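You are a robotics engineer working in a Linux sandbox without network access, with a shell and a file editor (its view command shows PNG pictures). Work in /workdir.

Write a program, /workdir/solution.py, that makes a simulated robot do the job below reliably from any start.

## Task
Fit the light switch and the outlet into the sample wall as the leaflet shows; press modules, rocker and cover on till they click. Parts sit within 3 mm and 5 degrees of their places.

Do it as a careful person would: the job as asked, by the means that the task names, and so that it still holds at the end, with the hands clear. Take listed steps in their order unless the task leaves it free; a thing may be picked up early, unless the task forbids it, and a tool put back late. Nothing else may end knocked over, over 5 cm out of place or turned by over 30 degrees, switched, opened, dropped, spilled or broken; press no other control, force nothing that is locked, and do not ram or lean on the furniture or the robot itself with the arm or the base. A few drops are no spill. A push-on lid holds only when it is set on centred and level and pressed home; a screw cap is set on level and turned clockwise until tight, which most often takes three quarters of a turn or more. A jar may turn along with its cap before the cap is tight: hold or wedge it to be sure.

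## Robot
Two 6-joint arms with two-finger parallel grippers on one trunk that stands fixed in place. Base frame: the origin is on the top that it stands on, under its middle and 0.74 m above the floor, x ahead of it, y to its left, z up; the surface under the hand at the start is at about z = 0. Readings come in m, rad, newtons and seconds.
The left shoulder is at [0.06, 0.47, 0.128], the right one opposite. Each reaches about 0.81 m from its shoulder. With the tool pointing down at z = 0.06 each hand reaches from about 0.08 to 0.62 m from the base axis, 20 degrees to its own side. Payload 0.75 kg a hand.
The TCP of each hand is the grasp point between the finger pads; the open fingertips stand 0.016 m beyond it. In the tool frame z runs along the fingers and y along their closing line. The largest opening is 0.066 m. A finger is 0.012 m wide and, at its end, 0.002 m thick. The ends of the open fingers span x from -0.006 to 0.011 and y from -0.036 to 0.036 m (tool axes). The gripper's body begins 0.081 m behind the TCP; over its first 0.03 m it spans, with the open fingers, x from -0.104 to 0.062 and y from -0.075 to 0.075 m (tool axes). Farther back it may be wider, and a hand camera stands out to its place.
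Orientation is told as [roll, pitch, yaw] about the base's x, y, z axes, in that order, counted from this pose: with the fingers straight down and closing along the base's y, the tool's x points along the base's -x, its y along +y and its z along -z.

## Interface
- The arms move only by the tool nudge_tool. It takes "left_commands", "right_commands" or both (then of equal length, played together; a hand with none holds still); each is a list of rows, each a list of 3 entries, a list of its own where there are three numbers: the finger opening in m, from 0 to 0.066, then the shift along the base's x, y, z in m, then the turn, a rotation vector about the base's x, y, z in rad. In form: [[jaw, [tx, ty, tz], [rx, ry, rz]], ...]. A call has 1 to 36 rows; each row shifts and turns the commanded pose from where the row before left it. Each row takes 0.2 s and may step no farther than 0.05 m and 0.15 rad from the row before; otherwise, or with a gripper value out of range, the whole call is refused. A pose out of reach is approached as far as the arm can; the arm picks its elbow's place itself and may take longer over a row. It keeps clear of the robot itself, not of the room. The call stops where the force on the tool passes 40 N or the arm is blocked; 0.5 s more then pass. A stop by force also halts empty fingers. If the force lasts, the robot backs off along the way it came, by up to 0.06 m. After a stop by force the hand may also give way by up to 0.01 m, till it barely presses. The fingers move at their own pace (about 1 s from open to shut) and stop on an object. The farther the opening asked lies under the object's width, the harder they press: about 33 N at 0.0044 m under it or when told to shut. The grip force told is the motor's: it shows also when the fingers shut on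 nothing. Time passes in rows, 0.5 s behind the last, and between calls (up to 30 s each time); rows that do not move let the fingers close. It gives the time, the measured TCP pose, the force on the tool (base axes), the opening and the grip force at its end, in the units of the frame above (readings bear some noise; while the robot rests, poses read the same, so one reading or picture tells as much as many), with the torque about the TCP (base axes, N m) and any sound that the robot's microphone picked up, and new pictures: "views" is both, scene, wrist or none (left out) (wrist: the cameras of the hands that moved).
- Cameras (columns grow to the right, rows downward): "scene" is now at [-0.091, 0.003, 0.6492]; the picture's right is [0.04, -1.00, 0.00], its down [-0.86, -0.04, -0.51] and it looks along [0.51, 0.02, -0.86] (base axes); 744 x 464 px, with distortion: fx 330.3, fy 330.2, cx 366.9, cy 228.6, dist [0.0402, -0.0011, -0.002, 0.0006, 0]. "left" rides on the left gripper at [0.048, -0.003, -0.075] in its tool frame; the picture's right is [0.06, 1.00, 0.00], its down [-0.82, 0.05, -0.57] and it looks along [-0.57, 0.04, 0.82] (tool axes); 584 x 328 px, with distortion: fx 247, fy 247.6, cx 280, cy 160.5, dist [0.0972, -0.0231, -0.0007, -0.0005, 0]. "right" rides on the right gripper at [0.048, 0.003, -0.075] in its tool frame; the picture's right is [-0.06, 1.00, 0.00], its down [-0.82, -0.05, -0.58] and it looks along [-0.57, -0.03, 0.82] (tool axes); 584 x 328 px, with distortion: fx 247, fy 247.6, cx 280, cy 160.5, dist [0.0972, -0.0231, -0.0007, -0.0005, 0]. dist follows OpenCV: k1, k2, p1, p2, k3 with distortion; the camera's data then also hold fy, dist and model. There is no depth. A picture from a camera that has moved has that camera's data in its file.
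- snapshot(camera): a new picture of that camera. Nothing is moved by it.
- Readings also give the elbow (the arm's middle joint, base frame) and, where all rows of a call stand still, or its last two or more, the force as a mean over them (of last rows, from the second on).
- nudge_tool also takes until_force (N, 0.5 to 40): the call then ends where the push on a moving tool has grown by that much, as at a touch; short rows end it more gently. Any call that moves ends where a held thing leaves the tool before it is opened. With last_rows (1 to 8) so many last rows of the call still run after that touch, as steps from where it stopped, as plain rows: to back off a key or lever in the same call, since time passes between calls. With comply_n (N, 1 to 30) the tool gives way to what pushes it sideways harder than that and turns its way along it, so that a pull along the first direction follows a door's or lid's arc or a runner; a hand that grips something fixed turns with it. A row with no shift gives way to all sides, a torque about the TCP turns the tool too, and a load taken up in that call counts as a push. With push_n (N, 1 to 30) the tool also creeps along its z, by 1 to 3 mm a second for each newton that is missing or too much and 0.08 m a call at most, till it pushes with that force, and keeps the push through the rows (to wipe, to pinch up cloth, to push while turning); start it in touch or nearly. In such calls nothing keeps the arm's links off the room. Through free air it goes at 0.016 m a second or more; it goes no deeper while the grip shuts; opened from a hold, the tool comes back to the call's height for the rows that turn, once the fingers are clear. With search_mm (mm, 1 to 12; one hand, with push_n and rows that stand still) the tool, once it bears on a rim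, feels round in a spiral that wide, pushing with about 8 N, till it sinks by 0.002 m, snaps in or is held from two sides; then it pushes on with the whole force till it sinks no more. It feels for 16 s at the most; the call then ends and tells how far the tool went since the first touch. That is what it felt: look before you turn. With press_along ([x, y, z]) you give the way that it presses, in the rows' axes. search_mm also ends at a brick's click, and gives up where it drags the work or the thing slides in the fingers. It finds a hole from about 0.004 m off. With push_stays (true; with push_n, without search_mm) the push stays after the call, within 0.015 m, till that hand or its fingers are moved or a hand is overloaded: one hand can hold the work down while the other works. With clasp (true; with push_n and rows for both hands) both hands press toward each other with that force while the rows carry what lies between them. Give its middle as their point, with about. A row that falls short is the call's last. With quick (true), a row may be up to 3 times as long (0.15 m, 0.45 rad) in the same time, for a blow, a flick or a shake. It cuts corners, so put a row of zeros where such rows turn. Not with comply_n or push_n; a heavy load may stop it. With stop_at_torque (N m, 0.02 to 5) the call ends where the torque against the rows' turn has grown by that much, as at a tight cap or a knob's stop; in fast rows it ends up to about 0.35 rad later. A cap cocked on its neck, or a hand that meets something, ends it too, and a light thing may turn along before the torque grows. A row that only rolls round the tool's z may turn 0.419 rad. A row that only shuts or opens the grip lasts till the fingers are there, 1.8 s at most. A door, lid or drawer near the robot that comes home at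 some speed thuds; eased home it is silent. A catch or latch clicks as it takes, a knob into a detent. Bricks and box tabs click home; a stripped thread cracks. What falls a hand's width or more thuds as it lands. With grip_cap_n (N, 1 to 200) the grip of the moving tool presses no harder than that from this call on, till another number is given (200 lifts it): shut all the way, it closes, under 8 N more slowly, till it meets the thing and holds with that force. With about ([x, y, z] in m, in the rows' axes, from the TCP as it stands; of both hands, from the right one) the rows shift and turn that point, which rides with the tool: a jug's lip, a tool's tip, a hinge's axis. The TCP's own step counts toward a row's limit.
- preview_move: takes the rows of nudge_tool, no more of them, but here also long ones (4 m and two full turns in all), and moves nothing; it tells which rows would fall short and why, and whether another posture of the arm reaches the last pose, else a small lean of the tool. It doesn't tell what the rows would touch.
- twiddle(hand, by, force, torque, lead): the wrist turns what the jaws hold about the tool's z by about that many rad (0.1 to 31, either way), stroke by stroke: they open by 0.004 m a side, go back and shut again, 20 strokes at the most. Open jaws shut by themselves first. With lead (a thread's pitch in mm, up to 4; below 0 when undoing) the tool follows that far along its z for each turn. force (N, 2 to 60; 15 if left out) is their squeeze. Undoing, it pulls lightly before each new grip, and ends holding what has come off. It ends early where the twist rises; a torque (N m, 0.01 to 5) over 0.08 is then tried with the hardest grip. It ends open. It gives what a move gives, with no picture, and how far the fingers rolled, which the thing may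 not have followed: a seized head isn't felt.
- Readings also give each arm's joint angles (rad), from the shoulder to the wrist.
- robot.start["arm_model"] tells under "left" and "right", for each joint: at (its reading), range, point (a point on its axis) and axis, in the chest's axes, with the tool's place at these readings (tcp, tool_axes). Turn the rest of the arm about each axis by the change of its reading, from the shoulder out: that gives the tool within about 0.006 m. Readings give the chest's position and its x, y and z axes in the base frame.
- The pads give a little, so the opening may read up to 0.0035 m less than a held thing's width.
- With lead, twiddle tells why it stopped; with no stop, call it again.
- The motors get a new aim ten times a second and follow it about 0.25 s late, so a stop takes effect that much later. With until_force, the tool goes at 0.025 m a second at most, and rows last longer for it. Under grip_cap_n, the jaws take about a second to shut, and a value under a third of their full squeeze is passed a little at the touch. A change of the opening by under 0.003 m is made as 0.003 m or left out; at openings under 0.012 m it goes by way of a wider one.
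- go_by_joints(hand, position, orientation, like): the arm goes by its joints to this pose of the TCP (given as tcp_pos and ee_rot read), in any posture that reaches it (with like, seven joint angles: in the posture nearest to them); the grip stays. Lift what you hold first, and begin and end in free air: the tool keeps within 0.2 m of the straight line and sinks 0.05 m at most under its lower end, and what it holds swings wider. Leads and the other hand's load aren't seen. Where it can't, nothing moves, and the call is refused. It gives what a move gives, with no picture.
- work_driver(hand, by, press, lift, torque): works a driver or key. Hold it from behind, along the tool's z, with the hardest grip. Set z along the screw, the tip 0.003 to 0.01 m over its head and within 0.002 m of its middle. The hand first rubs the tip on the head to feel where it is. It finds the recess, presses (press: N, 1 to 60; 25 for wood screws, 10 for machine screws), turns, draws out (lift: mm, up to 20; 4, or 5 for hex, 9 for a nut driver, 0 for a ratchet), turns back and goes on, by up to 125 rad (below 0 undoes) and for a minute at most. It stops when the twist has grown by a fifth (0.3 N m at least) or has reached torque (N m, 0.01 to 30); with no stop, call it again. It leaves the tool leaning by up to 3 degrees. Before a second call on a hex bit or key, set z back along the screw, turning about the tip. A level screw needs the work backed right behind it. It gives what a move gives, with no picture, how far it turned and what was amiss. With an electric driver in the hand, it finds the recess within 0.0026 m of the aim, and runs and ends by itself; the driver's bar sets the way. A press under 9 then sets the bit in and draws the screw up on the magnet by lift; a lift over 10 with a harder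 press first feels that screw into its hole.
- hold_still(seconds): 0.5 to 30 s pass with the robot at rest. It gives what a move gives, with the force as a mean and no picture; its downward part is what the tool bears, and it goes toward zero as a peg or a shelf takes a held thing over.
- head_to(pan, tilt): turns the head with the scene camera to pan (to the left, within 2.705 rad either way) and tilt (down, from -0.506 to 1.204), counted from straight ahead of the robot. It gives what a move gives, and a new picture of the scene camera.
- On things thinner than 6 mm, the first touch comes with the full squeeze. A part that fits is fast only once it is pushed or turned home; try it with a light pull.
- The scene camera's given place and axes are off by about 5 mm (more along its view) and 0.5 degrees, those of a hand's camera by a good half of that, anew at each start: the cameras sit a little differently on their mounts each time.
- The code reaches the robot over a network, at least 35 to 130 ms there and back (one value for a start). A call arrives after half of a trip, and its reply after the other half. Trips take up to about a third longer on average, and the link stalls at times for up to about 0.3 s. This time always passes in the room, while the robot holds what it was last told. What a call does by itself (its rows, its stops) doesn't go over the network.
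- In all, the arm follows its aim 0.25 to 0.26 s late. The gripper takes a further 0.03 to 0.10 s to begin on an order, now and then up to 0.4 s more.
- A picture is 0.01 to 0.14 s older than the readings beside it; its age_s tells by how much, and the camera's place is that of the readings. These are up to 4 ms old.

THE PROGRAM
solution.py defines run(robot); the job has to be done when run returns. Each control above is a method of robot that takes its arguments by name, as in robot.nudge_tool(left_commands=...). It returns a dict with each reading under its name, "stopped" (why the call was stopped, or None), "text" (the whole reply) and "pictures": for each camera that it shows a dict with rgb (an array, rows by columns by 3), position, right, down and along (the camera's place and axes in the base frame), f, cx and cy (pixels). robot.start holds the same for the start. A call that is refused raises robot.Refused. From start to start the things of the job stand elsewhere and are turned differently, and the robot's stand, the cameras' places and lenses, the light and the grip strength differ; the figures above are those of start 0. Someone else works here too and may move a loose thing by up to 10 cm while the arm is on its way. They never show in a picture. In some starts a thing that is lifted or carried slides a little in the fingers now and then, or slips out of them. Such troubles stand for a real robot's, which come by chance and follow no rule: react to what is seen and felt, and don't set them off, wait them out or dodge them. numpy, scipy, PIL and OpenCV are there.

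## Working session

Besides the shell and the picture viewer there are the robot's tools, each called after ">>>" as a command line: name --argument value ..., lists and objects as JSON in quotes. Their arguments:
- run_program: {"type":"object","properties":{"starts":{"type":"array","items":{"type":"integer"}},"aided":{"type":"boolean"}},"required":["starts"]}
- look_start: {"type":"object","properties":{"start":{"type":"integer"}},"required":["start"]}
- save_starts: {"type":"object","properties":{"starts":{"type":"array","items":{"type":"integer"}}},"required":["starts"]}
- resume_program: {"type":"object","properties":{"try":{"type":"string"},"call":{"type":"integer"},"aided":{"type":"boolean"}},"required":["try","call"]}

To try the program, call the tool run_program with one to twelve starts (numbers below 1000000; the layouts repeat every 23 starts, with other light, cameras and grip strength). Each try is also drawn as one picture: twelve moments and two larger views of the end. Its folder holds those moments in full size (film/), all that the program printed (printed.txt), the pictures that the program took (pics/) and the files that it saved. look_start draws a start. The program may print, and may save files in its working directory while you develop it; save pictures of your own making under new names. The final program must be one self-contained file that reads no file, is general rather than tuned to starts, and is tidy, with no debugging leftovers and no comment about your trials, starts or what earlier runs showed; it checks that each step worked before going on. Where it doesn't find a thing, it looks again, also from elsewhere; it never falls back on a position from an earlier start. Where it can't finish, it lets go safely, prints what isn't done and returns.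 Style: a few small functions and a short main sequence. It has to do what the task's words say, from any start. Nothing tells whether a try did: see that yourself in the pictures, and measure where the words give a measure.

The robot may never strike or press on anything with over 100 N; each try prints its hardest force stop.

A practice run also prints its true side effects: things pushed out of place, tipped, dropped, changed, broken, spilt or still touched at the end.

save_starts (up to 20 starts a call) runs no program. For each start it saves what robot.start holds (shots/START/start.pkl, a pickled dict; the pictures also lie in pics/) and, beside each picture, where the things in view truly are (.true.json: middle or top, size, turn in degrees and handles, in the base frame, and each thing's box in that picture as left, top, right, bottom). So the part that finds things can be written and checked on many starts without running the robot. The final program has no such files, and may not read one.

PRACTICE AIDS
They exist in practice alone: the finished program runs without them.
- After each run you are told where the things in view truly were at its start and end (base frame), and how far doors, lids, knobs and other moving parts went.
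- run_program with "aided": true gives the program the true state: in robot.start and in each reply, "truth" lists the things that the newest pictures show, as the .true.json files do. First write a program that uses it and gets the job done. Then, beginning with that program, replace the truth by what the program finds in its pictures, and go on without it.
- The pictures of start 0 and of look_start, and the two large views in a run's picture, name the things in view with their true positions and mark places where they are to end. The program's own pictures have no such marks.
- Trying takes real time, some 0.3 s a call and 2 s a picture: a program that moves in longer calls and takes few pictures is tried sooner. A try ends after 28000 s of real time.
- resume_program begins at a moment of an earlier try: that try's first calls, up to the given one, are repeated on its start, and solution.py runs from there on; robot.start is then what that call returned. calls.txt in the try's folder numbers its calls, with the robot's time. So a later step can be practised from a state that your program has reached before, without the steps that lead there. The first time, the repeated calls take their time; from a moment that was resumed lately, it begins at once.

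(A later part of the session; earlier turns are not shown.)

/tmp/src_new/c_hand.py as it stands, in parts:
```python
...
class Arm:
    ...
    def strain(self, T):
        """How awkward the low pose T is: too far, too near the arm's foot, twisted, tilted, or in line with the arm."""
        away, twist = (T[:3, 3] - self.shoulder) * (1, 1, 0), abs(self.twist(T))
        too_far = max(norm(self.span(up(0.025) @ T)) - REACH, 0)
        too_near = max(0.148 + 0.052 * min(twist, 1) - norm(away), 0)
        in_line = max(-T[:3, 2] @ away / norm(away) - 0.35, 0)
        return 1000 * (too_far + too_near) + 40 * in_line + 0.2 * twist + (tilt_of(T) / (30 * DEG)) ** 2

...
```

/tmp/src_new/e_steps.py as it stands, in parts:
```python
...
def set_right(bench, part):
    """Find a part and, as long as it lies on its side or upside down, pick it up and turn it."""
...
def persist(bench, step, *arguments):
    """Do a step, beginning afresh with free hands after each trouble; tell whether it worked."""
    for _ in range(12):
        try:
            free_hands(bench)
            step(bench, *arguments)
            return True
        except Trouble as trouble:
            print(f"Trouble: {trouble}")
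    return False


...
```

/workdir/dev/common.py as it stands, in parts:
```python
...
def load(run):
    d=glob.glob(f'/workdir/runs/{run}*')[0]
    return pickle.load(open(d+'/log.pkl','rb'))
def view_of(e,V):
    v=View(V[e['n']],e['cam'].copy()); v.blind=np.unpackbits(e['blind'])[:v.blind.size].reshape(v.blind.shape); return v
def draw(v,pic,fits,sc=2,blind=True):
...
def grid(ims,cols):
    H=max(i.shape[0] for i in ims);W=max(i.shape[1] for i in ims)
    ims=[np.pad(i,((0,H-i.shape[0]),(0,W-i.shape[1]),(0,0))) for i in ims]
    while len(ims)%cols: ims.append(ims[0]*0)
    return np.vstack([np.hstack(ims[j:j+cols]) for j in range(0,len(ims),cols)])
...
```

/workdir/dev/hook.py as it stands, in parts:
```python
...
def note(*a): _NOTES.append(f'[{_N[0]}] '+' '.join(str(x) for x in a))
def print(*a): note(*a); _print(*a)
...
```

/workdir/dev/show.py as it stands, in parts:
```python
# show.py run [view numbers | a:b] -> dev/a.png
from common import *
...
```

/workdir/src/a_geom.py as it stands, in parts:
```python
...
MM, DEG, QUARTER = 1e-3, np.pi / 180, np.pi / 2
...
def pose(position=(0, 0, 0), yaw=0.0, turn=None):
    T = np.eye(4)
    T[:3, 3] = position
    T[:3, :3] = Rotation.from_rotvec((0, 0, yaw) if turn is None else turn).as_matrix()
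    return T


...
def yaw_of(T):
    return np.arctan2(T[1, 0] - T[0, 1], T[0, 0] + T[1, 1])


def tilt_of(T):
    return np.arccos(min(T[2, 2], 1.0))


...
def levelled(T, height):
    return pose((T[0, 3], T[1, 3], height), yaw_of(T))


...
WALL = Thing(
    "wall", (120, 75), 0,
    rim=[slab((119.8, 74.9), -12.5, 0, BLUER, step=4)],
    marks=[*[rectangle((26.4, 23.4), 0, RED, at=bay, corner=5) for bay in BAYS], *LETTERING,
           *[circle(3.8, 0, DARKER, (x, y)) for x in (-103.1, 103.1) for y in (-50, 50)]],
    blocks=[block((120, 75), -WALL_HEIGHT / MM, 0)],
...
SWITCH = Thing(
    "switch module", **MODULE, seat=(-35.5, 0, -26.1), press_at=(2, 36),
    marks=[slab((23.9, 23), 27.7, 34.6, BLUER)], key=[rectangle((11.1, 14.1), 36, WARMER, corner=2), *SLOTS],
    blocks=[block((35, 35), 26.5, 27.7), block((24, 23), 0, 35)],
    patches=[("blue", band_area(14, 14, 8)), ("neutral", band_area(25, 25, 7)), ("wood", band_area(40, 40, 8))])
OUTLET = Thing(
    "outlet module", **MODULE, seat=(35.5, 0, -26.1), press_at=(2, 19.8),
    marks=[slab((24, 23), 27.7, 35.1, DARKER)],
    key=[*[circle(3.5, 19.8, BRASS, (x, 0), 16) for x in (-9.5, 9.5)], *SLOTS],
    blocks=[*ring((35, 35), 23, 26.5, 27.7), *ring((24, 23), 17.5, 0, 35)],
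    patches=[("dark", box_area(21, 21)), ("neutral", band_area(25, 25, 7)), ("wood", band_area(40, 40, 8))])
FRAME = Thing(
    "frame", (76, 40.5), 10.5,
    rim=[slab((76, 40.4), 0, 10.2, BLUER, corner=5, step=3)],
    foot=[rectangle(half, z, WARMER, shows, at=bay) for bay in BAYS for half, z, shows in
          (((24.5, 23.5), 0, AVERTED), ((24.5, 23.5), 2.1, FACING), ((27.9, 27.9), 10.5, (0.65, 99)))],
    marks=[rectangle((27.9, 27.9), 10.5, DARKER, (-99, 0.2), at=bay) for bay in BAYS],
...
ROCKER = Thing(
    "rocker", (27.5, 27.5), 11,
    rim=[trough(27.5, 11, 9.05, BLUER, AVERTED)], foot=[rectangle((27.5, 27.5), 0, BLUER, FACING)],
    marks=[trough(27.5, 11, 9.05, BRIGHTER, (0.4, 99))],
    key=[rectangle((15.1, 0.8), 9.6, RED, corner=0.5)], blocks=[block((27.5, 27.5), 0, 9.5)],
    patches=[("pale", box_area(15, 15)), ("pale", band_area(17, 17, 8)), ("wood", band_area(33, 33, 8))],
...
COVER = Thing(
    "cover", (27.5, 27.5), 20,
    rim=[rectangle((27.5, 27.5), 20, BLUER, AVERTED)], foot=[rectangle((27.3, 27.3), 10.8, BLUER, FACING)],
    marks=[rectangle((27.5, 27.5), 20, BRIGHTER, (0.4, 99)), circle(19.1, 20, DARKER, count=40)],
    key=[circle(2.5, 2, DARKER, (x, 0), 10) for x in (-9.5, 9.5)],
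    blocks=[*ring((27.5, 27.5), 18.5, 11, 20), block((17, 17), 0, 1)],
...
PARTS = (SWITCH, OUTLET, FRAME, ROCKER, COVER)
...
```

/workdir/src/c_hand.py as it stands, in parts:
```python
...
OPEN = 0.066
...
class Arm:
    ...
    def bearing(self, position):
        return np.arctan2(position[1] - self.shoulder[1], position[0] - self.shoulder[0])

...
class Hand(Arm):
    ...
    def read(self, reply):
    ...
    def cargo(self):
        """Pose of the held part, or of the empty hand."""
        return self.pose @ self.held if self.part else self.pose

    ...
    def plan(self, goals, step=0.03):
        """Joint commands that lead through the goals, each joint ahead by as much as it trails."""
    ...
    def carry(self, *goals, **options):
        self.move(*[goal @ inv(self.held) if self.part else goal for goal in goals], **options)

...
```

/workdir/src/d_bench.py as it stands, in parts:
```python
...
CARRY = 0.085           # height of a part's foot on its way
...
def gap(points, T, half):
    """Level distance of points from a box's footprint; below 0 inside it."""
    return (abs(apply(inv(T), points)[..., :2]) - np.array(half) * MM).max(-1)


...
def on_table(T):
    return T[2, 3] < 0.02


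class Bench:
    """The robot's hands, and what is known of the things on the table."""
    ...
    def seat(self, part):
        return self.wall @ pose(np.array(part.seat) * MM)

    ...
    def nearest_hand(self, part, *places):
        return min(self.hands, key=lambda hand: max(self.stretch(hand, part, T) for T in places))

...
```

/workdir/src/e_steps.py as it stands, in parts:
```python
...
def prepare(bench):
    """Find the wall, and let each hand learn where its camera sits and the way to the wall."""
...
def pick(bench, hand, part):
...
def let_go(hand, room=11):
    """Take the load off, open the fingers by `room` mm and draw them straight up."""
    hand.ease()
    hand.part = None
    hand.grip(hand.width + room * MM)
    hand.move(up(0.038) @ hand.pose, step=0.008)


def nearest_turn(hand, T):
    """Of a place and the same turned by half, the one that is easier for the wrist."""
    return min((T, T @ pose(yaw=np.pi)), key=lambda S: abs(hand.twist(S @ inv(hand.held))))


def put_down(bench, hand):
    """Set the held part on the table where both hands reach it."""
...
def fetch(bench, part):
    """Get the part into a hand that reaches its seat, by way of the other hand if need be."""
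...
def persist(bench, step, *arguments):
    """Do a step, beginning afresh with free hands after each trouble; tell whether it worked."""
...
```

```bash
cd /workdir/dev && python3 - <<'EOF'
from common import *
for n,nm in ((11,'rocker'),(12,'rocker'),(20,'cover')):
    start=pickle.load(open(f'/workdir/shots/{n}/start.pkl','rb')); h=Hand(types.SimpleNamespace(start=start),'right')
    for f in glob.glob(f'/workdir/shots/{n}/pics/*scene.true.json'):
        for t in json.load(open(f))['things']:
            if nm in t['name']:
                c=np.array(t['centre']); print(n,c,h.shoulder,norm((c-h.shoulder)[:2]),h.bearing(c)/DEG,t['yaw'],[round(h.strain(pose(c,(t['yaw']+q)*DEG)),1) for q in (0,90,180,270)])
EOF
grep -n "spot rocker\|spot cover\|fetch rocker\|fetch cover" ../runs/026_start12/notes.txt ../runs/026_start20/notes.txt | head -20
```

```text
11 [ 0.11 -0.31  0.01] [ 0.06 -0.47  0.13] 0.16372125701936202 73.28064375155843 -91.0 [np.float64(36.9), np.float64(36.5), np.float64(0.1), np.float64(36.6)]
12 [ 0.2  -0.38  0.01] [ 0.06 -0.47  0.13] 0.1656279263892415 31.64602879102078 -66.0 [np.float64(34.7), np.float64(0.0), np.float64(34.7), np.float64(35.0)]
20 [ 0.18 -0.36  0.01] [ 0.06 -0.47  0.13] 0.15922066448799915 42.760239973753556 133.0 [np.float64(41.1), np.float64(41.4), np.float64(41.1), np.float64(0.0)]
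../runs/026_start12/notes.txt:6:[3] spot rocker 0.99 [ 202.5 -392.5]
../runs/026_start12/notes.txt:7:[3] spot cover 0.97 [ 242.5 -200. ]
../runs/026_start12/notes.txt:93:[24] fetch rocker right [0.24 0.56] 128.0
../runs/026_start12/notes.txt:101:[27] fetch rocker right [0.24 0.56] 203.0
../runs/026_start12/notes.txt:109:[30] fetch rocker right [0.24 0.56] 226.2
../runs/026_start12/notes.txt:117:[33] fetch rocker right [0.24 0.56] 248.6
../runs/026_start12/notes.txt:125:[36] fetch rocker right [0.24 0.56] 272.6
../runs/026_start12/notes.txt:133:[39] fetch rocker right [0.24 0.56] 295.8
../runs/026_start12/notes.txt:141:[42] fetch rocker right [0.24 0.56] 318.8
../runs/026_start12/notes.txt:149:[45] fetch rocker right [0.24 0.56] 340.4
../runs/026_start20/notes.txt:6:[3] spot rocker 1.0 [ 245. -250.]
../runs/026_start20/notes.txt:7:[3] spot cover 0.94 [ 172.5 -360. ]
../runs/026_start20/notes.txt:80:[20] spot rocker 1.0 [ 245. -250.]
../runs/026_start20/notes.txt:81:[20] spot cover 0.96 [ 172.5 -360. ]
../runs/026_start20/notes.txt:151:[37] fetch rocker right [0.34 0.55] 275.2
../runs/026_start20/notes.txt:167:[43] fetch rocker right [0.54 0.55] 306.5
../runs/026_start20/notes.txt:204:[51] fetch cover right [0.24 0.49] 377.1
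../runs/026_start20/notes.txt:212:[54] fetch cover right [0.24 0.49] 406.8
../runs/026_start20/notes.txt:220:[57] fetch cover right [0.24 0.49] 445.1
../runs/026_start20/notes.txt:228:[60] fetch cover right [0.24 0.49] 483.3
```

```bash
cd /workdir/dev && python3 - <<'EOF'
from common import *
for r,n in (('026_start12',33),('026_start20',56)):
    L,V=load(r); e=[e for e in L if e['n']==n][0]; a=e['cam'][:3,2]; print(r,e['thing'],np.arctan2(a[1],a[0])/DEG,e['pose'][:3,3]*1e3,yaw_of(e['pose'])/DEG)
EOF
```

```text
026_start12 rocker 110.89442196357845 [ 205.49 -400.94    0.29] 115.45702919112831
026_start20 cover -50.520931153301 [ 170.97 -362.34   -0.43] 134.35884011746379
```

```bash
cd /workdir && cat > dev/exp12.py <<'EOF'
_rng=np.random.default_rng(); _CUR=[None,None]
_TN={'double frame':FRAME,'switch module':SWITCH,'outlet module':OUTLET,'switch rocker':ROCKER,'outlet cover':COVER}
_read=Hand.read
def _rd(self,reply):
    _read(self,reply)
    for t in reply.get('truth') or []:
        if _TN.get(t['name']) is _CUR[0] and _CUR[0] and not self.part:
            s=(t['centre'],t['yaw'],t['tilt'])
            if s!=_CUR[1]: _CUR[1]=s; note('   TRUTH',_CUR[0].name,s)
Hand.read=_rd
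def drop(bench,part):
    set_right(bench,part)
    if part in bench.fitted: return
    hand=fetch(bench,part)
    goal=levelled(nearest_turn(hand,bench.seat(part)),CARRY)
    hand.carry(levelled(hand.cargo,CARRY)); hand.error=hand.wall_error
    cmds=hand.plan([goal@inv(hand.held)])
    rows=hand.rows([hand.angles+hand.lead,*cmds]); p=hand.cargo[:3,3].copy()
    want=_rng.uniform(0,0.05 if part is FRAME else 0.025); op=0.0; out=[]; k=0
    for r in rows:
        p=p+r[1]
        if not op and gap(p,bench.wall,WALL.half)<want+0.012: op=min(hand.width+0.012,OPEN)
        out.append([op,r[1],r[2]]); k+=op>0
        if k>2: break
    hand.read(bench.robot.nudge_tool(**{hand.side+'_commands':out[:36]},views='none')); hand.lead=np.zeros(6)
    note('DROP',part.name); hand.opening=op
    let_go(bench,hand)
def run(robot):
    bench=Bench(robot); prepare(bench)
    for part in PARTS: bench.misses[part]=[]
    for part in (COVER,ROCKER,OUTLET,SWITCH,FRAME):
        _CUR[0]=part
        for k in range(2):
            persist(bench,drop,part)
            ok=persist(bench,set_right,part); note('RESULT',part.name,ok,_CUR[1],bench.hands[0].reply['clock'])
            if not ok: break
        if ok and part in bench.loose and not on_table(bench.loose[part]):
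            def away(bench,part):
                set_right(bench,part); h=bench.nearest_hand(part,bench.loose[part]); pick(bench,h,part); put_down(bench,h)
            persist(bench,away,part)
    persist(bench,withdraw)
EOF
sed -i 's/for _ in range(12):/for _ in range(TRIES):/' src/e_steps.py && sed -i 's/^PANS = /TRIES = 12              # fresh beginnings of a step before it is given up\nPANS = /' src/d_bench.py && echo "TRIES=4" >> dev/exp12.py && dev/build.sh dev/exp12.py
```

```text
(no output)
```

>>> run_program --starts '[14,17]' --aided true

```text
start 14: the program ran to its end; ended at 1413 s after 390 calls; force stops 0; side effects: none; picture: runs/030_start14/film.png
truly, at the start (base frame, m): double frame middle [0.153, 0.237, 0.005], turned -88.0 degrees; switch module middle [0.347, 0.149, 0.018], turned -114.0 degrees; outlet module middle [0.203, -0.244, 0.018], turned 34.0 degrees; switch rocker middle [0.116, -0.031, 0.005], turned 80.0 degrees; outlet cover middle [0.372, -0.371, 0.01], turned 61.0 degrees; switch and outlet leaflet middle [0.567, 0.004, 0.133], turned -90.0 degrees
truly, at the end (base frame, m): double frame middle [0.119, 0.004, 0.005], turned -90.0 degrees; switch module middle [0.394, 0.434, 0.018], turned 73.0 degrees; outlet module middle [0.177, -0.234, 0.018], turned -9.0 degrees; switch rocker middle [0.193, -0.017, 0.005], turned 84.0 degrees; outlet cover middle [0.317, -0.201, 0.028], turned -179.0 degrees; new cartridge middle [0.25, -0.64, 0.032], turned -90.0 degrees
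Trouble: the cover is not in sight
Trouble: the cover is not in sight
Trouble: the cover is not in sight
Trouble: the cover is not in sight
Trouble: the module's back is not where it was seen
Trouble: the module's back is not where it was seen
Trouble: the fingers missed the switch module
Trouble: the switch module is not where it was seen

start 17: the program ran to its end; ended at 819 s after 266 calls; force stops 0; side effects: none; picture: runs/030_start17/film.png
truly, at the start (base frame, m): double frame middle [0.253, 0.274, 0.005], turned 113.0 degrees; switch module middle [0.141, 0.105, 0.018], turned 66.0 degrees; outlet module middle [0.398, -0.23, 0.018], turned -107.0 degrees; switch rocker middle [0.158, -0.118, 0.005], turned -164.0 degrees; outlet cover middle [0.035, -0.269, 0.01], turned 149.0 degrees; switch and outlet leaflet middle [0.581, 0.018, 0.133], turned -91.0 degrees
truly, at the end (base frame, m): double frame middle [0.173, -0.035, 0.012], turned 96.0 degrees; switch module middle [0.177, 0.077, 0.03], turned 84.0 degrees; outlet module middle [0.41, -0.218, 0.018], turned -49.0 degrees; switch rocker middle [0.129, -0.1, 0.005], turned -16.0 degrees; outlet cover middle [0.175, -0.22, 0.01], turned -67.0 degrees; new cartridge middle [0.25, -0.64, 0.032], turned -90.0 degrees
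Trouble: the rocker's back is not where it was seen
Trouble: the fingers missed the rocker's back
Trouble: the rocker's back is not where it was seen
Trouble: the fingers missed the rocker's back
```

```bash
cd /workdir; for s in 14 17; do echo == $s; grep -v "settle\|lower\|  wall \|spot \|way out\|calibrate" runs/030_start$s/notes.txt | sed 's/np.float64//g' | cut -c1-150; done | head -230
```

```text
== 14
[5] fetch cover right [0.38 0.49] 23.5
[6]    TRUTH cover ([0.372, -0.371, 0.01], 61.0, 0)
[6]   see cover [(1.0, 1.0), (0.87, 0.0)] [-6.16  2.49  0.6  -0.12  0.68  1.64]
[7]   see cover [(0.97, 0.85)] [ 0.33 -0.03  0.14  0.68  0.49  0.31]
[8]   see cover [(0.85, 0.65)] [-0.12  0.01 -0.01  0.23 -0.5  -0.03]
[8]    TRUTH cover ([0.372, -0.372, 0.01], 61.0, 0)
[8]   width 0.0542 0.055 [-0.58  0.41  1.03 -0.05 -0.   -0.13]
[9]   held 0.87 [-0.02 -0.01 -0.07  0.19  0.   -0.09] [  0.06  -0.01 -12.54]
[9] DROP cover
[9]    TRUTH cover ([0.326, -0.215, 0.01], 118.0, 0)
[10]   hunt []
[11]   hunt [(1.93, 'cover', array([ 329.  , -216.76,   -1.16]), 2)]
[11] RESULT cover True ([0.326, -0.215, 0.01], 118.0, 0) 19.1
[11] fetch cover right [0.41 0.49] 54.7
[12]   see cover [(0.85, 1.0), (0.73, 0.0)] [-3.73  1.61  1.59 -0.11  1.53  0.07]
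[13]   see cover [(0.82, 0.9)] [ 0.41  0.48 -0.07 -0.08  1.01 -0.  ]
[14]   see cover [(0.75, 0.85)] [-0.16 -0.26 -0.06  0.04  0.01 -0.05]
[14]   width 0.0542 0.055 [ 0.37  0.24  1.25 -0.06 -0.08 -0.12]
[15]   held 0.74 [-0.04  0.03  0.09  0.13  0.03 -0.17] [ -0.05   0.03 -12.16]
[15] DROP cover
[15]    TRUTH cover ([0.317, -0.201, 0.028], -179.0, 90)
[16]   hunt []
[17]   hunt []
[18]   hunt []
[19]   hunt []
[20]   hunt []
[21]   hunt []
[22]   hunt []
[31] Trouble: the cover is not in sight
[32]   hunt []
[33]   hunt []
[34]   hunt []
[35]   hunt []
[36]   hunt []
[37]   hunt []
[38]   hunt []
[47] Trouble: the cover is not in sight
[48]   hunt []
[49]   hunt []
[50]   hunt []
[51]   hunt []
[52]   hunt []
[53]   hunt []
[54]   hunt []
[63] Trouble: the cover is not in sight
[64]   hunt []
[65]   hunt []
[66]   hunt []
[67]   hunt []
[68]   hunt []
[69]   hunt []
[70]   hunt []
[79] Trouble: the cover is not in sight
[79] RESULT cover False ([0.317, -0.201, 0.028], -179.0, 90) 517.6
[79] fetch rocker right [0.47 0.54] 526.1
[80]    TRUTH rocker ([0.116, -0.031, 0.005], 80.0, 0)
[80]   see rocker [(1.0, 1.0), (0.76, 0.0)] [ 7.61  1.35 -0.52  0.06 -0.8  -2.84]
[81]   see rocker [(1.0, 1.0)] [-0.36 -0.48 -0.17  0.15 -0.05  0.03]
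[82]   see rocker [(0.99, 1.0)] [-0.12 -0.1  -0.    0.21  0.18  0.18]
[82]    TRUTH rocker ([0.114, -0.031, 0.005], 80.0, 0)
[82]   width 0.0542 0.055 [ 0.98 -0.71 -0.16 -0.28 -0.12 -0.25]
[83]   held 1.0 [-0.09 -0.05  0.07 -0.19  0.24 -0.23] [-0.67 -0.05 -4.59]
[83]   !! right thud None 548.1
[83] DROP rocker
[83]    TRUTH rocker ([0.165, -0.024, 0.005], 82.0, 0)
[84]   hunt []
[85]   hunt [(1.18, 'rocker', array([165.29, -39.84,   1.85]), 28)]
[86]   hunt [(1.55, 'rocker', array([159.92, -25.22,  -5.18]), 1)]
[87]   hunt [(1.93, 'rocker', array([163.76, -24.78,  -2.96]), 1)]
[87] RESULT rocker True ([0.165, -0.024, 0.005], 82.0, 0) 517.6
[87] fetch rocker right [0.49 0.54] 581.0
[88]   see rocker [(1.0, 1.0), (0.64, 0.0)] [ 3.04 -0.82  2.47 -0.48 -0.86  0.76]
[89]   see rocker [(1.0, 1.0)] [-0.41  0.22 -0.07 -0.57 -0.33  0.1 ]
[90]   see rocker [(0.99, 1.0)] [-0.06 -0.1  -0.23 -0.21 -0.25 -0.05]
[90]    TRUTH rocker ([0.164, -0.025, 0.006], 82.0, 0)
[90]   width 0.0542 0.055 [ 0.59  0.55  0.87  0.23 -0.16  0.28]
[91]   held 1.0 [-0.96  0.02  0.63  0.54 -0.05 -0.01] [-0.43  0.02 -2.99]
[91]   !! right thud None 609.5
[91] DROP rocker
[91]    TRUTH rocker ([0.192, -0.016, 0.005], 84.0, 0)
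[92]   hunt []
[93]   hunt []
[94]   hunt []
[95]   hunt []
[96]   hunt [(2.0, 'rocker', array([195.44, -18.63,  -2.08]), 6)]
[96] RESULT rocker True ([0.192, -0.016, 0.005], 84.0, 0) 517.6
[96] fetch outlet module right [0.33 0.49] 654.0
[97]    TRUTH outlet module ([0.203, -0.244, 0.018], 34.0, 0)
[97]   see outlet module [(1.0, 1.0), (0.57, 0.05)] [ 7.62 -1.79  0.52  0.11 -0.78 -1.18]
[98]   see outlet module [(0.86, 1.0)] [ 0.13  0.21  0.53 -0.53  0.4  -0.01]
[99]   see outlet module [(0.96, 1.0)] [-0.31  0.12 -0.11 -0.15  0.75  0.24]
[99]    TRUTH outlet module ([0.204, -0.243, 0.018], 34.0, 0)
[99]   width 0.0451 0.046 [-0.15 -0.1   0.19  0.01 -0.04 -0.02]
[100]   held 0.9 [ 1.14 -0.28  0.54 -0.53 -0.38 -0.52] [  0.98  -0.28 -27.67]
[100]   !! right thud None 674.1
[100] DROP outlet module
[100]    TRUTH outlet module ([0.214, -0.207, 0.018], 57.0, 0)
[101]   hunt []
[102]   hunt [(1.96, 'outlet module', array([ 216.61, -210.62,    0.82]), 1)]
[102] RESULT outlet module True ([0.214, -0.207, 0.018], 57.0, 0) 517.6
[102] fetch outlet module right [0.36 0.49] 689.1
[103]   see outlet module [(1.0, 1.0), (0.59, 0.07)] [0.02 0.64 0.3  0.34 0.11 0.22]
[104]   see outlet module [(0.88, 1.0)] [ 0.02 -0.04  0.05 -0.17  0.59  0.23]
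[105]   see outlet module [(0.97, 0.95)] [ 0.03 -0.08 -0.41 -0.6   0.32  0.  ]
[105]   width 0.0451 0.046 [ 1.06  0.3   0.31 -0.38 -0.15  0.14]
[106]   held 0.89 [ 0.05 -0.27 -0.05 -0.46  0.05 -0.31] [  0.75  -0.27 -28.15]
[106] DROP outlet module
[106]    TRUTH outlet module ([0.177, -0.234, 0.018], -9.0, 0)
[107]   hunt []
[108]   hunt []
[109]   hunt [(1.82, 'outlet module', array([ 184.27, -232.56,    4.85]), 2)]
[109] RESULT outlet module True ([0.177, -0.234, 0.018], -9.0, 0) 517.6
[109] fetch switch module left [0.47 0.58] 517.6
[109]    TRUTH switch module ([0.347, 0.149, 0.018], -114.0, 0)
[110]   see switch module [(1.0, 1.0), (0.54, 0.05)] [ 6.26  1.39  1.41 -0.5   0.29  0.89]
[111]   see switch module [(0.95, 0.95)] [-0.21 -0.05 -0.06  0.15  0.35 -0.24]
[112]   see switch module [(0.97, 0.95)] [-0.12 -0.    0.02  0.02  0.05 -0.04]
[112]   width 0.0451 0.046 [ 0.66 -0.4  -0.26  0.24 -0.   -0.13]
[113]   held 0.98 [-0.12 -0.13  0.38 -0.3   0.26 -0.2 ] [ -0.12  -0.13 -28.29]
[113] DROP switch module
[113]    TRUTH switch module ([0.302, 0.167, 0.018], -172.0, 180)
[114]   hunt []
[115]   hunt []
[116]   hunt []
[117]   hunt []
[118]   hunt [(1.56, "module's back", array([147.11, 190.96,   1.91]), 68)]
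[119]   hunt [(1.56, "module's back", array([147.11, 190.96,   1.91]), 68)]
[120]   hunt [(1.56, "module's back", array([147.11, 190.96,   1.91]), 68)]
[121]   see module's back [(0.56, 0.43), (0.52, 0.29)] [ 2.84 -1.56 11.23 11.41 -4.99 -2.56]
[121] Trouble: the module's back is not where it was seen
[122]   hunt []
[123]   hunt []
[124]   hunt []
[125]   hunt []
[126]   hunt []
[127]   hunt [(1.54, "module's back", array([161.83, 181.34,  28.15]), 116)]
[128]   hunt [(1.54, "module's back", array([161.83, 181.34,  28.15]), 116)]
[129]   see module's back [(0.46, 0.52), (0.52, 0.61)] [  1.63   9.43  -2.57  85.26 -28.92 -44.92]
[129] Trouble: the module's back is not where it was seen
[130]   hunt []
[131]   hunt [(1.67, "module's back", array([305.54, 166.67,  -1.49]), 2)]
[132]   hunt [(1.67, "module's back", array([305.54, 166.67,  -1.49]), 2)]
[133]   hunt [(1.67, "module's back", array([305.54, 166.67,  -1.49]), 2)]
[134]   hunt [(1.67, "module's back", array([305.54, 166.67,  -1.49]), 2)]
[135]   hunt [(1.67, "module's back", array([305.54, 166.67,  -1.49]), 2)]
[136]   hunt [(1.67, "module's back", array([305.54, 166.67,  -1.49]), 2)]
[137]   see module's back [(0.82, 0.63), (0.66, 0.2)] [-7.97 -2.94  4.67  0.15  3.67  0.04]
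[138]   see module's back [(0.84, 0.72)] [-0.35  0.76  0.46 -0.3   1.02 -0.28]
[139]   see module's back [(0.81, 0.72)] [-1.1   0.4   0.17 -0.08 -0.68 -0.09]
[139]   width 0.0451 0.044 [ 0.15 -0.71  0.28  0.11  0.23  0.28]
[140]   held 0.86 [ 0.62 -0.4  -0.26 -0.36 -1.16  0.35] [ 12.99  -0.4  -17.96]
[140]   tip 36 -78 [398.71 440.37  52.69] 90 0.012000000000000004
[140]    TRUTH switch module ([0.402, 0.463, 0.03], 74.0, 69)
[141]   hunt []
[142]   hunt []
[143]   hunt []
[144]   hunt []
[145]   hunt [(1.8, 'switch module', array([390.13, 441.87,  28.7 ]), 70)]
[146]   see switch module [(0.88, 1.0), (0.52, 0.03)] [ 1.74 -0.94 -1.61  0.11 -0.56  0.44]
[147]   see switch module [(0.86, 0.98)] [ 0.85  0.67 -0.49 -0.08  0.06 -0.05]
[148]    TRUTH switch module ([0.402, 0.461, 0.03], 74.0, 66)
[148]   see switch module [(0.88, 0.94)] [ 0.59 -0.79 -1.22  3.1  -1.08 -0.1 ]
[148]    TRUTH switch module ([0.397, 0.444, 0.027], 73.0, 31)
[148]    TRUTH switch module ([0.394, 0.434, 0.018], 73.0, 0)
[148]   width 0.0 0.046 [ 2.61 -0.2   0.03 -0.35 -0.16 -0.26]
[148] Trouble: the fingers missed the switch module
[149]   see switch module [(0.3, 0.14), (0.31, 0.08)] [ -9.57 -15.51  19.18  -4.75   0.6    0.56]
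[149] Trouble: the switch module is not where it was seen
[149] RESULT switch module False ([0.394, 0.434, 0.018], 73.0, 0) 1181.9
[149] fetch frame left [0.31 0.6 ] 1181.9
[150]    TRUTH frame ([0.153, 0.237, 0.005], -88.0, 0)
[150]   see frame [(0.92, 0.92)] [ 8.24  4.19  0.78 -0.14  0.16 -2.28]
[151]   see frame [(0.89, 0.89)] [-0.75  0.67  0.58  0.05 -0.1  -0.15]
[152]   see frame [(0.87, 0.87)] [ 0.12 -0.22 -0.15 -0.02  0.1   0.05]
[152]    TRUTH frame ([0.153, 0.238, 0.005], -88.0, 0)
[152]   width 0.0139 0.015 [-0.43 -1.13  0.74 -0.07  0.13 -0.05]
[153]   held 0.87 [-0.1   0.07 -0.06 -0.24  0.01 -0.08] [-0.59  0.07 -4.12]
[153]    TRUTH frame ([0.119, -0.001, 0.005], -90.0, 0)
[154]   see frame [(0.91, 0.91)] [ 2.35 -2.79 -0.65 -0.17 -0.64  0.3 ]
[155]   see frame [(0.84, 0.84)] [-0.23 -0.4   0.36  0.18 -0.24  0.21]
[156]   see frame [(0.84, 0.84)] [ 0.13 -0.02 -0.34 -0.06 -0.01 -0.02]
[156]   width 0.0139 0.015 [-0.29  0.76  1.03  0.26 -0.02  0.2 ]
[157]   held 0.84 [ 0.34 -0.    0.43  0.27 -0.32  0.08] [ 0.06 -0.   -3.33]
[157] DROP frame
[157]    TRUTH frame ([0.17, -0.034, 0.016], -99.0, 0)
[158]   hunt []
[159]   hunt []
[160]   hunt [(1.48, 'frame', array([169.89, -34.61,   9.86]), 1)]
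[161]   hunt [(1.48, 'frame', array([169.89, -34.61,   9.86]), 1)]
[162]   hunt [(1.48, 'frame', array([169.89, -34.61,   9.86]), 1)]
[163]   hunt [(1.48, 'frame', array([169.89, -34.61,   9.86]), 1)]
[164]   hunt [(1.48, 'frame', array([169.89, -34.61,   9.86]), 1)]
[164] RESULT frame True ([0.17, -0.034, 0.016], -99.0, 0) 1295.9
[164] fetch frame right [0.48 0.51] 1291.7
[165]   see frame [(0.77, 0.77)] [ 1.94 -1.99  0.05  0.05  0.26 -0.07]
[165]    TRUTH frame ([0.169, -0.034, 0.016], -99.0, 2)
[165]    TRUTH frame ([0.169, -0.033, 0.018], -99.0, 18)
[165]    TRUTH frame ([0.145, -0.032, 0.012], -97.0, 10)
[165]   dragged 0.03 [25.82 -1.08  5.32  0.12  0.11 -0.13] [3.9, 8.7, 9.4]
[165]    TRUTH frame ([0.143, -0.032, 0.012], -96.0, 10)
[165]    TRUTH frame ([0.142, -0.032, 0.012], -96.0, 10)
[165]    TRUTH frame ([0.141, -0.033, 0.012], -96.0, 10)
[166]   see frame [(0.84, 0.84)] [ 3.13  2.19 -3.61 -1.01 -8.28  2.88]
[167]   see frame [(0.83, 0.83)] [ 0.55 -0.19  0.42 -0.5  -1.59  0.07]
[168]   see frame [(0.84, 0.84)] [-0.3  -0.05  0.18 -0.02  0.03  0.01]
[168]    TRUTH frame ([0.142, -0.032, 0.012], -96.0, 10)
[168]   width 0.0139 0.015 [-1.3  -0.2   0.75 -0.    0.04 -0.25]
[169]   held 0.91 [ 0.21 -0.03  0.08  0.   -0.19 -0.17] [-0.93 -0.03 -3.76]
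[169]   !! right thud None 1344.3
[169] DROP frame
[169]    TRUTH frame ([0.152, -0.027, 0.013], -88.0, 12)
[170]   hunt []
[171]   hunt []
[172]   hunt [(1.84, 'frame', array([156.  , -28.81,   9.38]), 12)]
[172] RESULT frame True ([0.152, -0.027, 0.013], -88.0, 12) 1303.4
[173]   see frame [(0.94, 0.94)] [ 0.13 -1.08 -0.88 -0.72 -1.   -0.19]
[174]   see frame [(0.86, 0.86)] [-0.73  0.64 -0.16 -0.13  0.19  0.11]
[175]   see frame [(0.86, 0.86)] [-0.22  0.01  0.14 -0.08 -0.07  0.01]
[175]   width 0.0139 0.015 [-0.18 -0.17  0.77 -0.18  0.03  0.19]
[176]   held 1.0 [-0.25 -0.05 -0.15 -0.06 -0.06  0.14] [-0.26 -0.05 -4.16]
[176]    TRUTH frame ([0.119, 0.004, 0.005], -90.0, 0)
[176] real 1280 cpu 521
== 17
[5] fetch cover right [0.27 0.48] 23.0
[6]    TRUTH cover ([0.035, -0.269, 0.01], 149.0, 0)
[6]   see cover [(0.87, 0.0), (0.99, 1.0)] [-11.39  -3.58   0.34  -0.17   1.36  87.8 ]
[7]   see cover [(0.98, 0.85)] [ 3.    2.75  0.14 -0.7  -0.03 -0.84]
[8]   see cover [(0.94, 0.7)] [ 0.82  0.37  0.13  0.17 -0.11 -0.25]
[8]   width 0.0541 0.055 [-0.21 -0.02  0.37  0.01 -0.05 -0.05]
```

```bash
cd /workdir && grep -v "lower\|  wall \|spot \|way out\|calibrate" runs/030_start17/notes.txt | sed 's/np.float64//g' | cut -c1-130 | awk '/DROP rocker/{f=1} f' | head -75; cat > dev/pics.py <<'EOF'
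# pics.py run n a:b -> raw pictures with the best logged fit
from common import *
L,V=load(sys.argv[1]); sel=[]
for a in sys.argv[2:]:
    sel+=list(range(int(a.split(':')[0]),int(a.split(':')[-1])+1))
ims=[]; sc=float(os.environ.get('SC',0.9))
for n in sel:
    es=[e for e in L if e['n']==n and e['thing']!='wall']
    if n not in V: continue
    e=max(es or [e for e in L if e['n']==n],key=lambda e:e['found'].sum()/max(e['seen'].sum(),60)); v=view_of(e,V)
    im=draw(v,V[n],[] if os.environ.get('RAW') else [(e['edges'],e['pose'],e['seen'],e['found'])],sc,False); im=(255*(im/255)**.75).astype(np.uint8)
    cv2.putText(im,f"{n} {e['thing'][:14]} {e['found'].sum()/max(e['seen'].sum(),30):.2f} z{e['pose'][2,3]*1e3:.0f} t{tilt_of(e['pose'])/DEG:.0f}",(4,16),0,.5,(0,255,255),1); ims.append(im)
cv2.imwrite('dev/a.png',grid(ims,int(os.environ.get('COLS',3))))
EOF
python3 dev/pics.py 030_start14 16:21 92:95 114:118
```

```text
[27] DROP rocker
[28]   hunt [(1.67, "rocker's back", array([ 147.47, -106.77,   20.6 ]), 5)]
[29]   hunt [(1.67, "rocker's back", array([ 147.47, -106.77,   20.6 ]), 5)]
[30]   hunt [(1.67, "rocker's back", array([ 147.47, -106.77,   20.6 ]), 5)]
[31]   hunt [(1.67, "rocker's back", array([ 147.47, -106.77,   20.6 ]), 5)]
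[32]   hunt [(1.67, "rocker's back", array([ 147.47, -106.77,   20.6 ]), 5)]
[33]   hunt [(1.67, "rocker's back", array([ 147.47, -106.77,   20.6 ]), 5)]
[34]   hunt [(1.67, "rocker's back", array([ 147.47, -106.77,   20.6 ]), 5)]
[35]   see rocker's back [(0.46, 0.46)] [-25.69  -4.89  -6.29  -2.97   0.31   0.44]
[35] Trouble: the rocker's back is not where it was seen
[36]   hunt []
[37]   hunt [(1.7, "rocker's back", array([118.72, -95.26, -11.33]), 11)]
[38]   hunt [(1.7, "rocker's back", array([118.72, -95.26, -11.33]), 11)]
[39]   hunt [(1.7, "rocker's back", array([118.72, -95.26, -11.33]), 11)]
[40]   hunt [(1.7, "rocker's back", array([118.72, -95.26, -11.33]), 11)]
[41]   hunt [(1.7, "rocker's back", array([118.72, -95.26, -11.33]), 11)]
[42]   hunt [(1.7, "rocker's back", array([118.72, -95.26, -11.33]), 11)]
[43]   see rocker's back [(0.82, 0.82)] [ 5.46 -6.38 -4.58  3.05  8.25  1.92]
[44]   see rocker's back [(0.67, 0.67)] [-1.26 -1.18  6.88  0.39  0.61 -0.09]
[44]     settle 8 [ 15.13  -0.91 -51.96 -12.58 -10.12  47.77]
[45]   see rocker's back [(0.69, 0.69)] [-0.18  0.14  1.02  0.21  0.87  0.1 ]
[45]     settle 8 [ 31.29  -8.23 -69.22 -13.46 -10.09  47.72]
[45]   width 0.0 0.055 [ 31.42  -8.45 -69.4  -13.5  -10.21  47.75]
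[45] Trouble: the fingers missed the rocker's back
[46]   see rocker's back [(0.68, 0.68)] [  1.84 -12.47  -1.35  -1.78  -1.34   1.72]
[47]   see rocker's back [(0.6, 0.6)] [ 5.38  9.96 -2.74  0.2   0.36 -2.06]
[47] Trouble: the rocker's back is not where it was seen
[48]   hunt [(1.59, "rocker's back", array([118.6 , -95.62, -12.72]), 5)]
[49]   hunt [(1.63, "rocker's back", array([ 119.53, -105.05,   -1.31]), 3)]
[50]   hunt [(1.76, "rocker's back", array([ 118.8 , -103.61,   -7.49]), 4)]
[51]   hunt [(1.81, "rocker's back", array([122.73, -98.52,  -4.19]), 3)]
[52]   see rocker's back [(0.72, 0.72)] [ -0.07 -13.24  -2.3   -1.65  -1.39  -0.8 ]
[53]   see rocker's back [(0.77, 0.77)] [-0.02  0.78 -1.3  -1.49 -0.36 -0.54]
[53]     settle 1 [-0.3   0.9   0.76  0.02 -0.05 -0.18]
[54]   see rocker's back [(0.76, 0.76)] [-0.16 -0.02 -0.05 -0.43  0.1  -0.21]
[54]     settle 8 [  8.77  -1.3  -11.41  -0.23   0.12  -0.4 ]
[54]   width 0.0 0.055 [  8.56  -1.63 -11.21  -0.32   0.15  -0.47]
[54] Trouble: the fingers missed the rocker's back
[54] RESULT rocker False ([0.157, -0.111, 0.005], -166.0, 0) 339.9
[54] fetch outlet module right [0.45 0.49] 444.0
[55]   see outlet module [(0.99, 1.0), (0.45, 0.07)] [ 5.55  5.68  8.13  3.47 -2.17  0.64]
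[56]   see outlet module [(0.99, 1.0)] [ 1.46 -0.94  0.59  0.28 -0.83 -1.03]
[56]     settle 4 [-0.33  0.91  1.4   0.04 -0.35  0.29]
[57]   see outlet module [(0.97, 1.0)] [ 0.15 -0.42  0.13 -0.1  -0.19 -0.05]
[57]     settle 2 [ 0.21  0.61  0.56 -0.2   0.1   0.05]
[57]   width 0.045 0.046 [ 1.54  0.11  0.56 -0.25 -0.09 -0.29]
[58]   held 0.98 [ 0.28 -0.05 -0.06  0.01  0.24 -0.26] [  0.76  -0.05 -27.9 ]
[58]   !! right thud None 462.8
[58] DROP outlet module
[59]   hunt []
[60]   hunt []
[61]   hunt [(2.0, 'outlet module', array([ 399.26, -250.92,   -2.59]), 0)]
[61] RESULT outlet module True ([0.157, -0.111, 0.005], -166.0, 0) 339.9
[61] fetch outlet module right [0.45 0.49] 490.0
[62]   see outlet module [(1.0, 1.0), (0.48, 0.05)] [-2.31  0.25  1.46  0.6  -0.89 -0.83]
[63]   see outlet module [(1.0, 1.0)] [ 1.62 -0.01  0.72  0.04 -0.44 -0.67]
[63]     settle 3 [ 0.57  0.54  3.29  0.47 -0.16  0.08]
[64]   see outlet module [(0.97, 1.0)] [ 0.16 -0.69  0.01 -0.09 -0.12 -0.2 ]
[64]     settle 1 [-0.09 -0.29 -0.55 -0.33  0.01  0.15]
[64]   width 0.045 0.046 [-0.4   0.11  0.05 -0.33  0.    0.03]
[65]   held 1.0 [0.4  0.04 0.   0.1  0.08 0.17] [  0.26   0.04 -28.35]
[65]   !! right thud None 513.9
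[65] DROP outlet module
[66]   hunt []
[67]   hunt []
[68]   hunt [(1.89, 'outlet module', array([ 414.69, -223.85,   -0.97]), 0)]
[68] RESULT outlet module True ([0.157, -0.111, 0.005], -166.0, 0) 339.9
[68] fetch switch module left [0.43 0.58] 339.9
[69]   see switch module [(0.93, 0.94), (0.49, 0.05)] [-3.05 -0.    0.63  1.05  0.   -0.01]
[70]   see switch module [(0.96, 0.95)] [ 0.18 -0.8  -0.08 -0.28 -0.47  0.51]
[70]     settle 3 [-0.19  0.06  0.12  0.25 -0.12 -0.09]
[71]   see switch module [(0.94, 0.94)] [ 0.19 -0.09  0.09 -0.05  0.02  0.13]
[71]     settle 2 [-0.11 -0.42  0.11 -0.21 -0.05  0.04]
[71]   width 0.047 0.048 [-0.65  1.08 -0.07  0.16  0.1  -0.01]
[72]   held 0.94 [ 2.32  0.06  0.16  0.01  0.23 -0.31] [  1.22   0.06 -28.3 ]
```

View /workdir/dev/a.png

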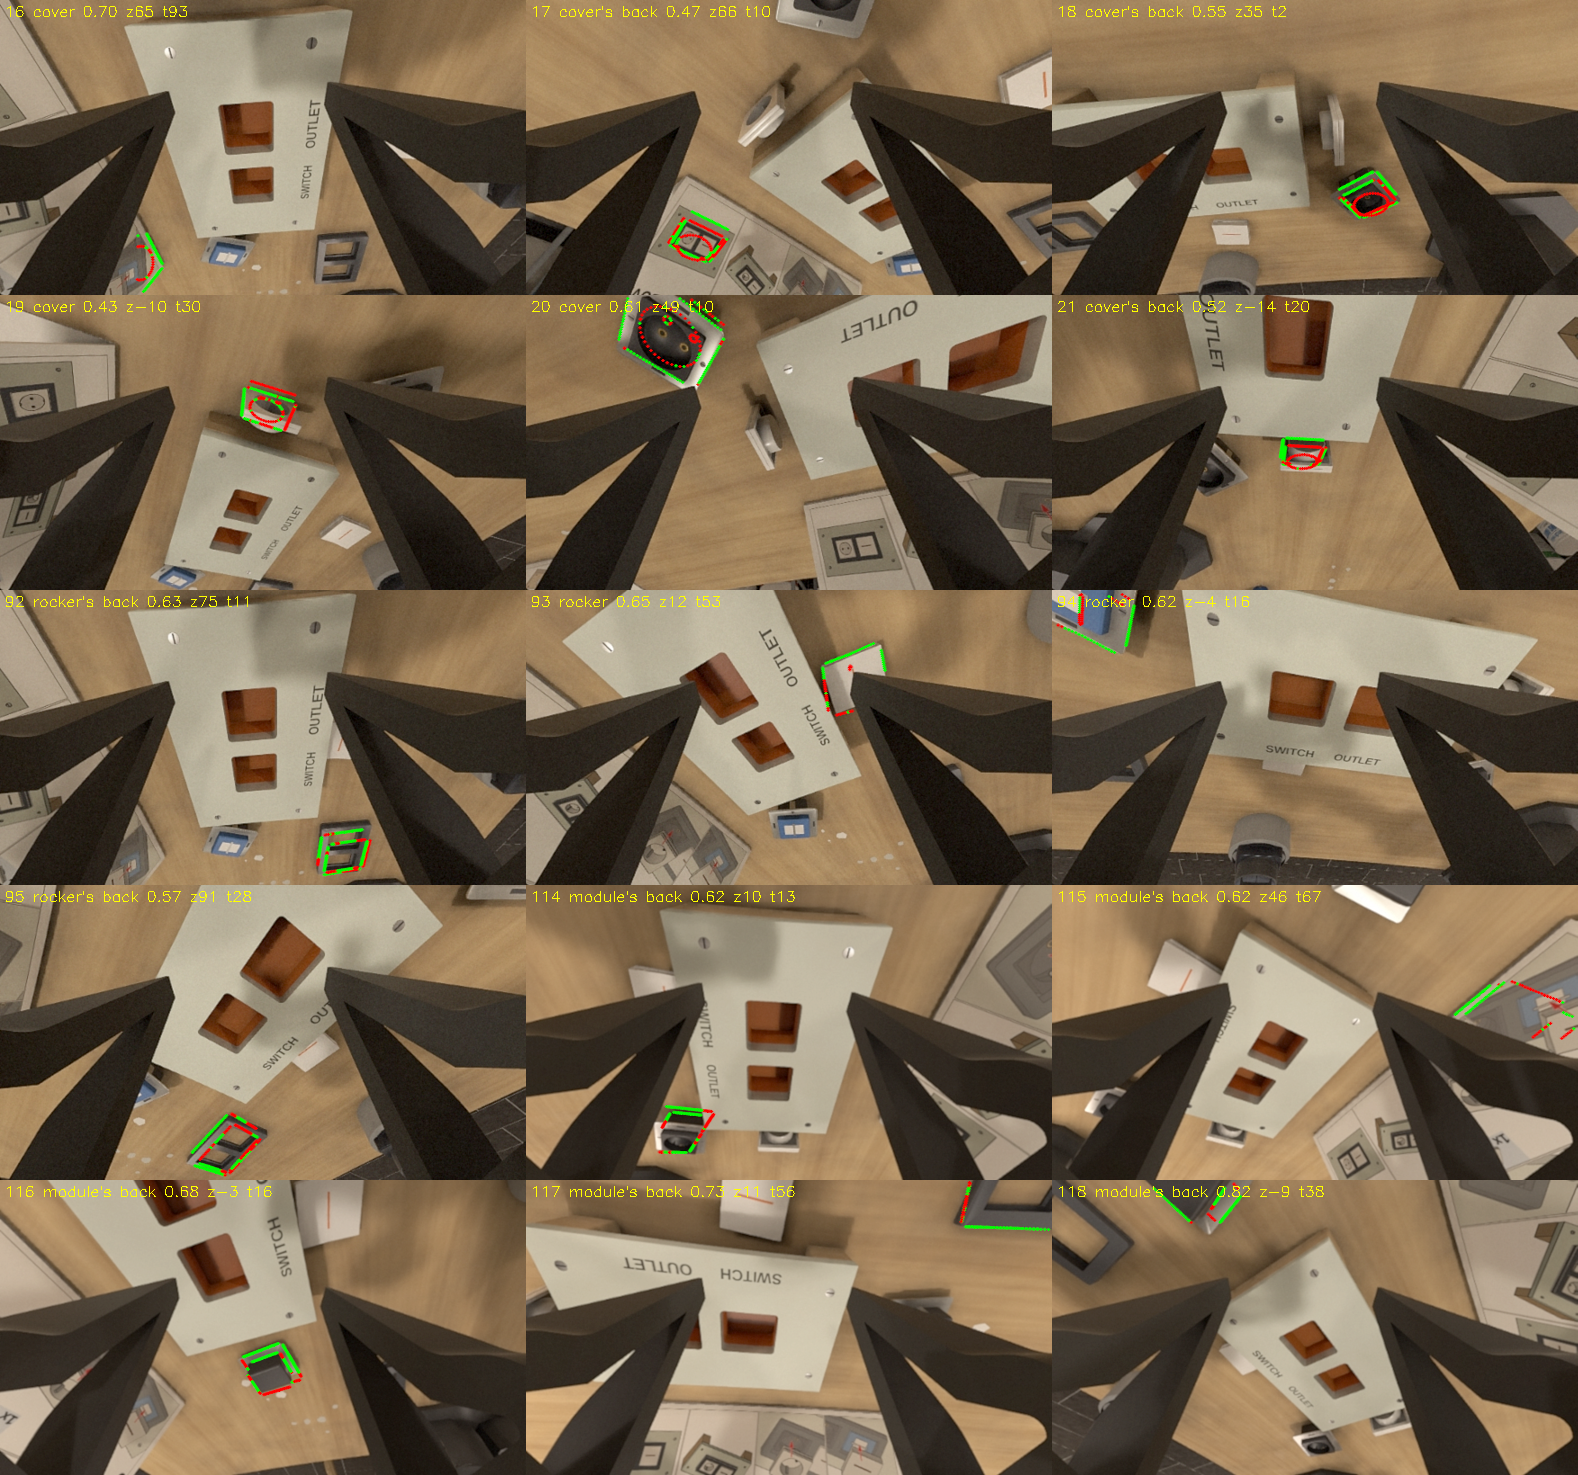

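```bash
cd /workdir && python3 dev/pics.py 030_start17 43:47 52:54 && cp dev/a.png dev/b.png && python3 dev/pics.py 030_start14 137:140 145:149 && python3 - <<'EOF'
import cv2,numpy as np
cv2.imwrite('/workdir/dev/a.png',np.vstack([cv2.imread('/workdir/dev/b.png'),cv2.imread('/workdir/dev/a.png')]))
EOF
cd dev; python3 - <<'EOF'
from common import *
L,V=load('030_start17')
for n in (43,44,45,52,53,54):
    e=[e for e in L if e['n']==n][0]; c=e['cam']; print(n,c[:3,3]*1e3,c[:3,2],e['pose'][:3,3]*1e3,yaw_of(e['pose'])/DEG)
EOF
grep -n "" ../runs/030_start17/calls.txt | sed -n 1,3p | cut -c1-200
```

```text
43 [  67.65 -158.17  176.15] [ 0.33  0.58 -0.74] [ 124.18 -101.64  -15.92] 165.5984286538269
44 [  95.77 -114.84  183.47] [-0.05  0.28 -0.96] [ 122.92 -102.82    6.88] 165.51335779659323
45 [  92.49 -111.06  175.81] [-0.05  0.29 -0.96] [ 122.74 -102.68    1.02] 165.60850811070137
52 [ 89.19 -91.9  164.19] [-0.05  0.04 -1.  ] [ 122.66 -111.76   -6.48] 165.64927624647214
53 [  94.98 -107.17  125.55] [ 0.01  0.04 -1.  ] [ 122.64 -110.98   -1.3 ] 165.10462508406263
54 [  98.06 -106.74  118.11] [ 0.01  0.03 -1.  ] [ 122.48 -111.     -0.05] 164.89558634129276
1:1 3.3 s nudge_tool
2:2 5.4 s nudge_tool
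3:3 6.6 s head_to
```

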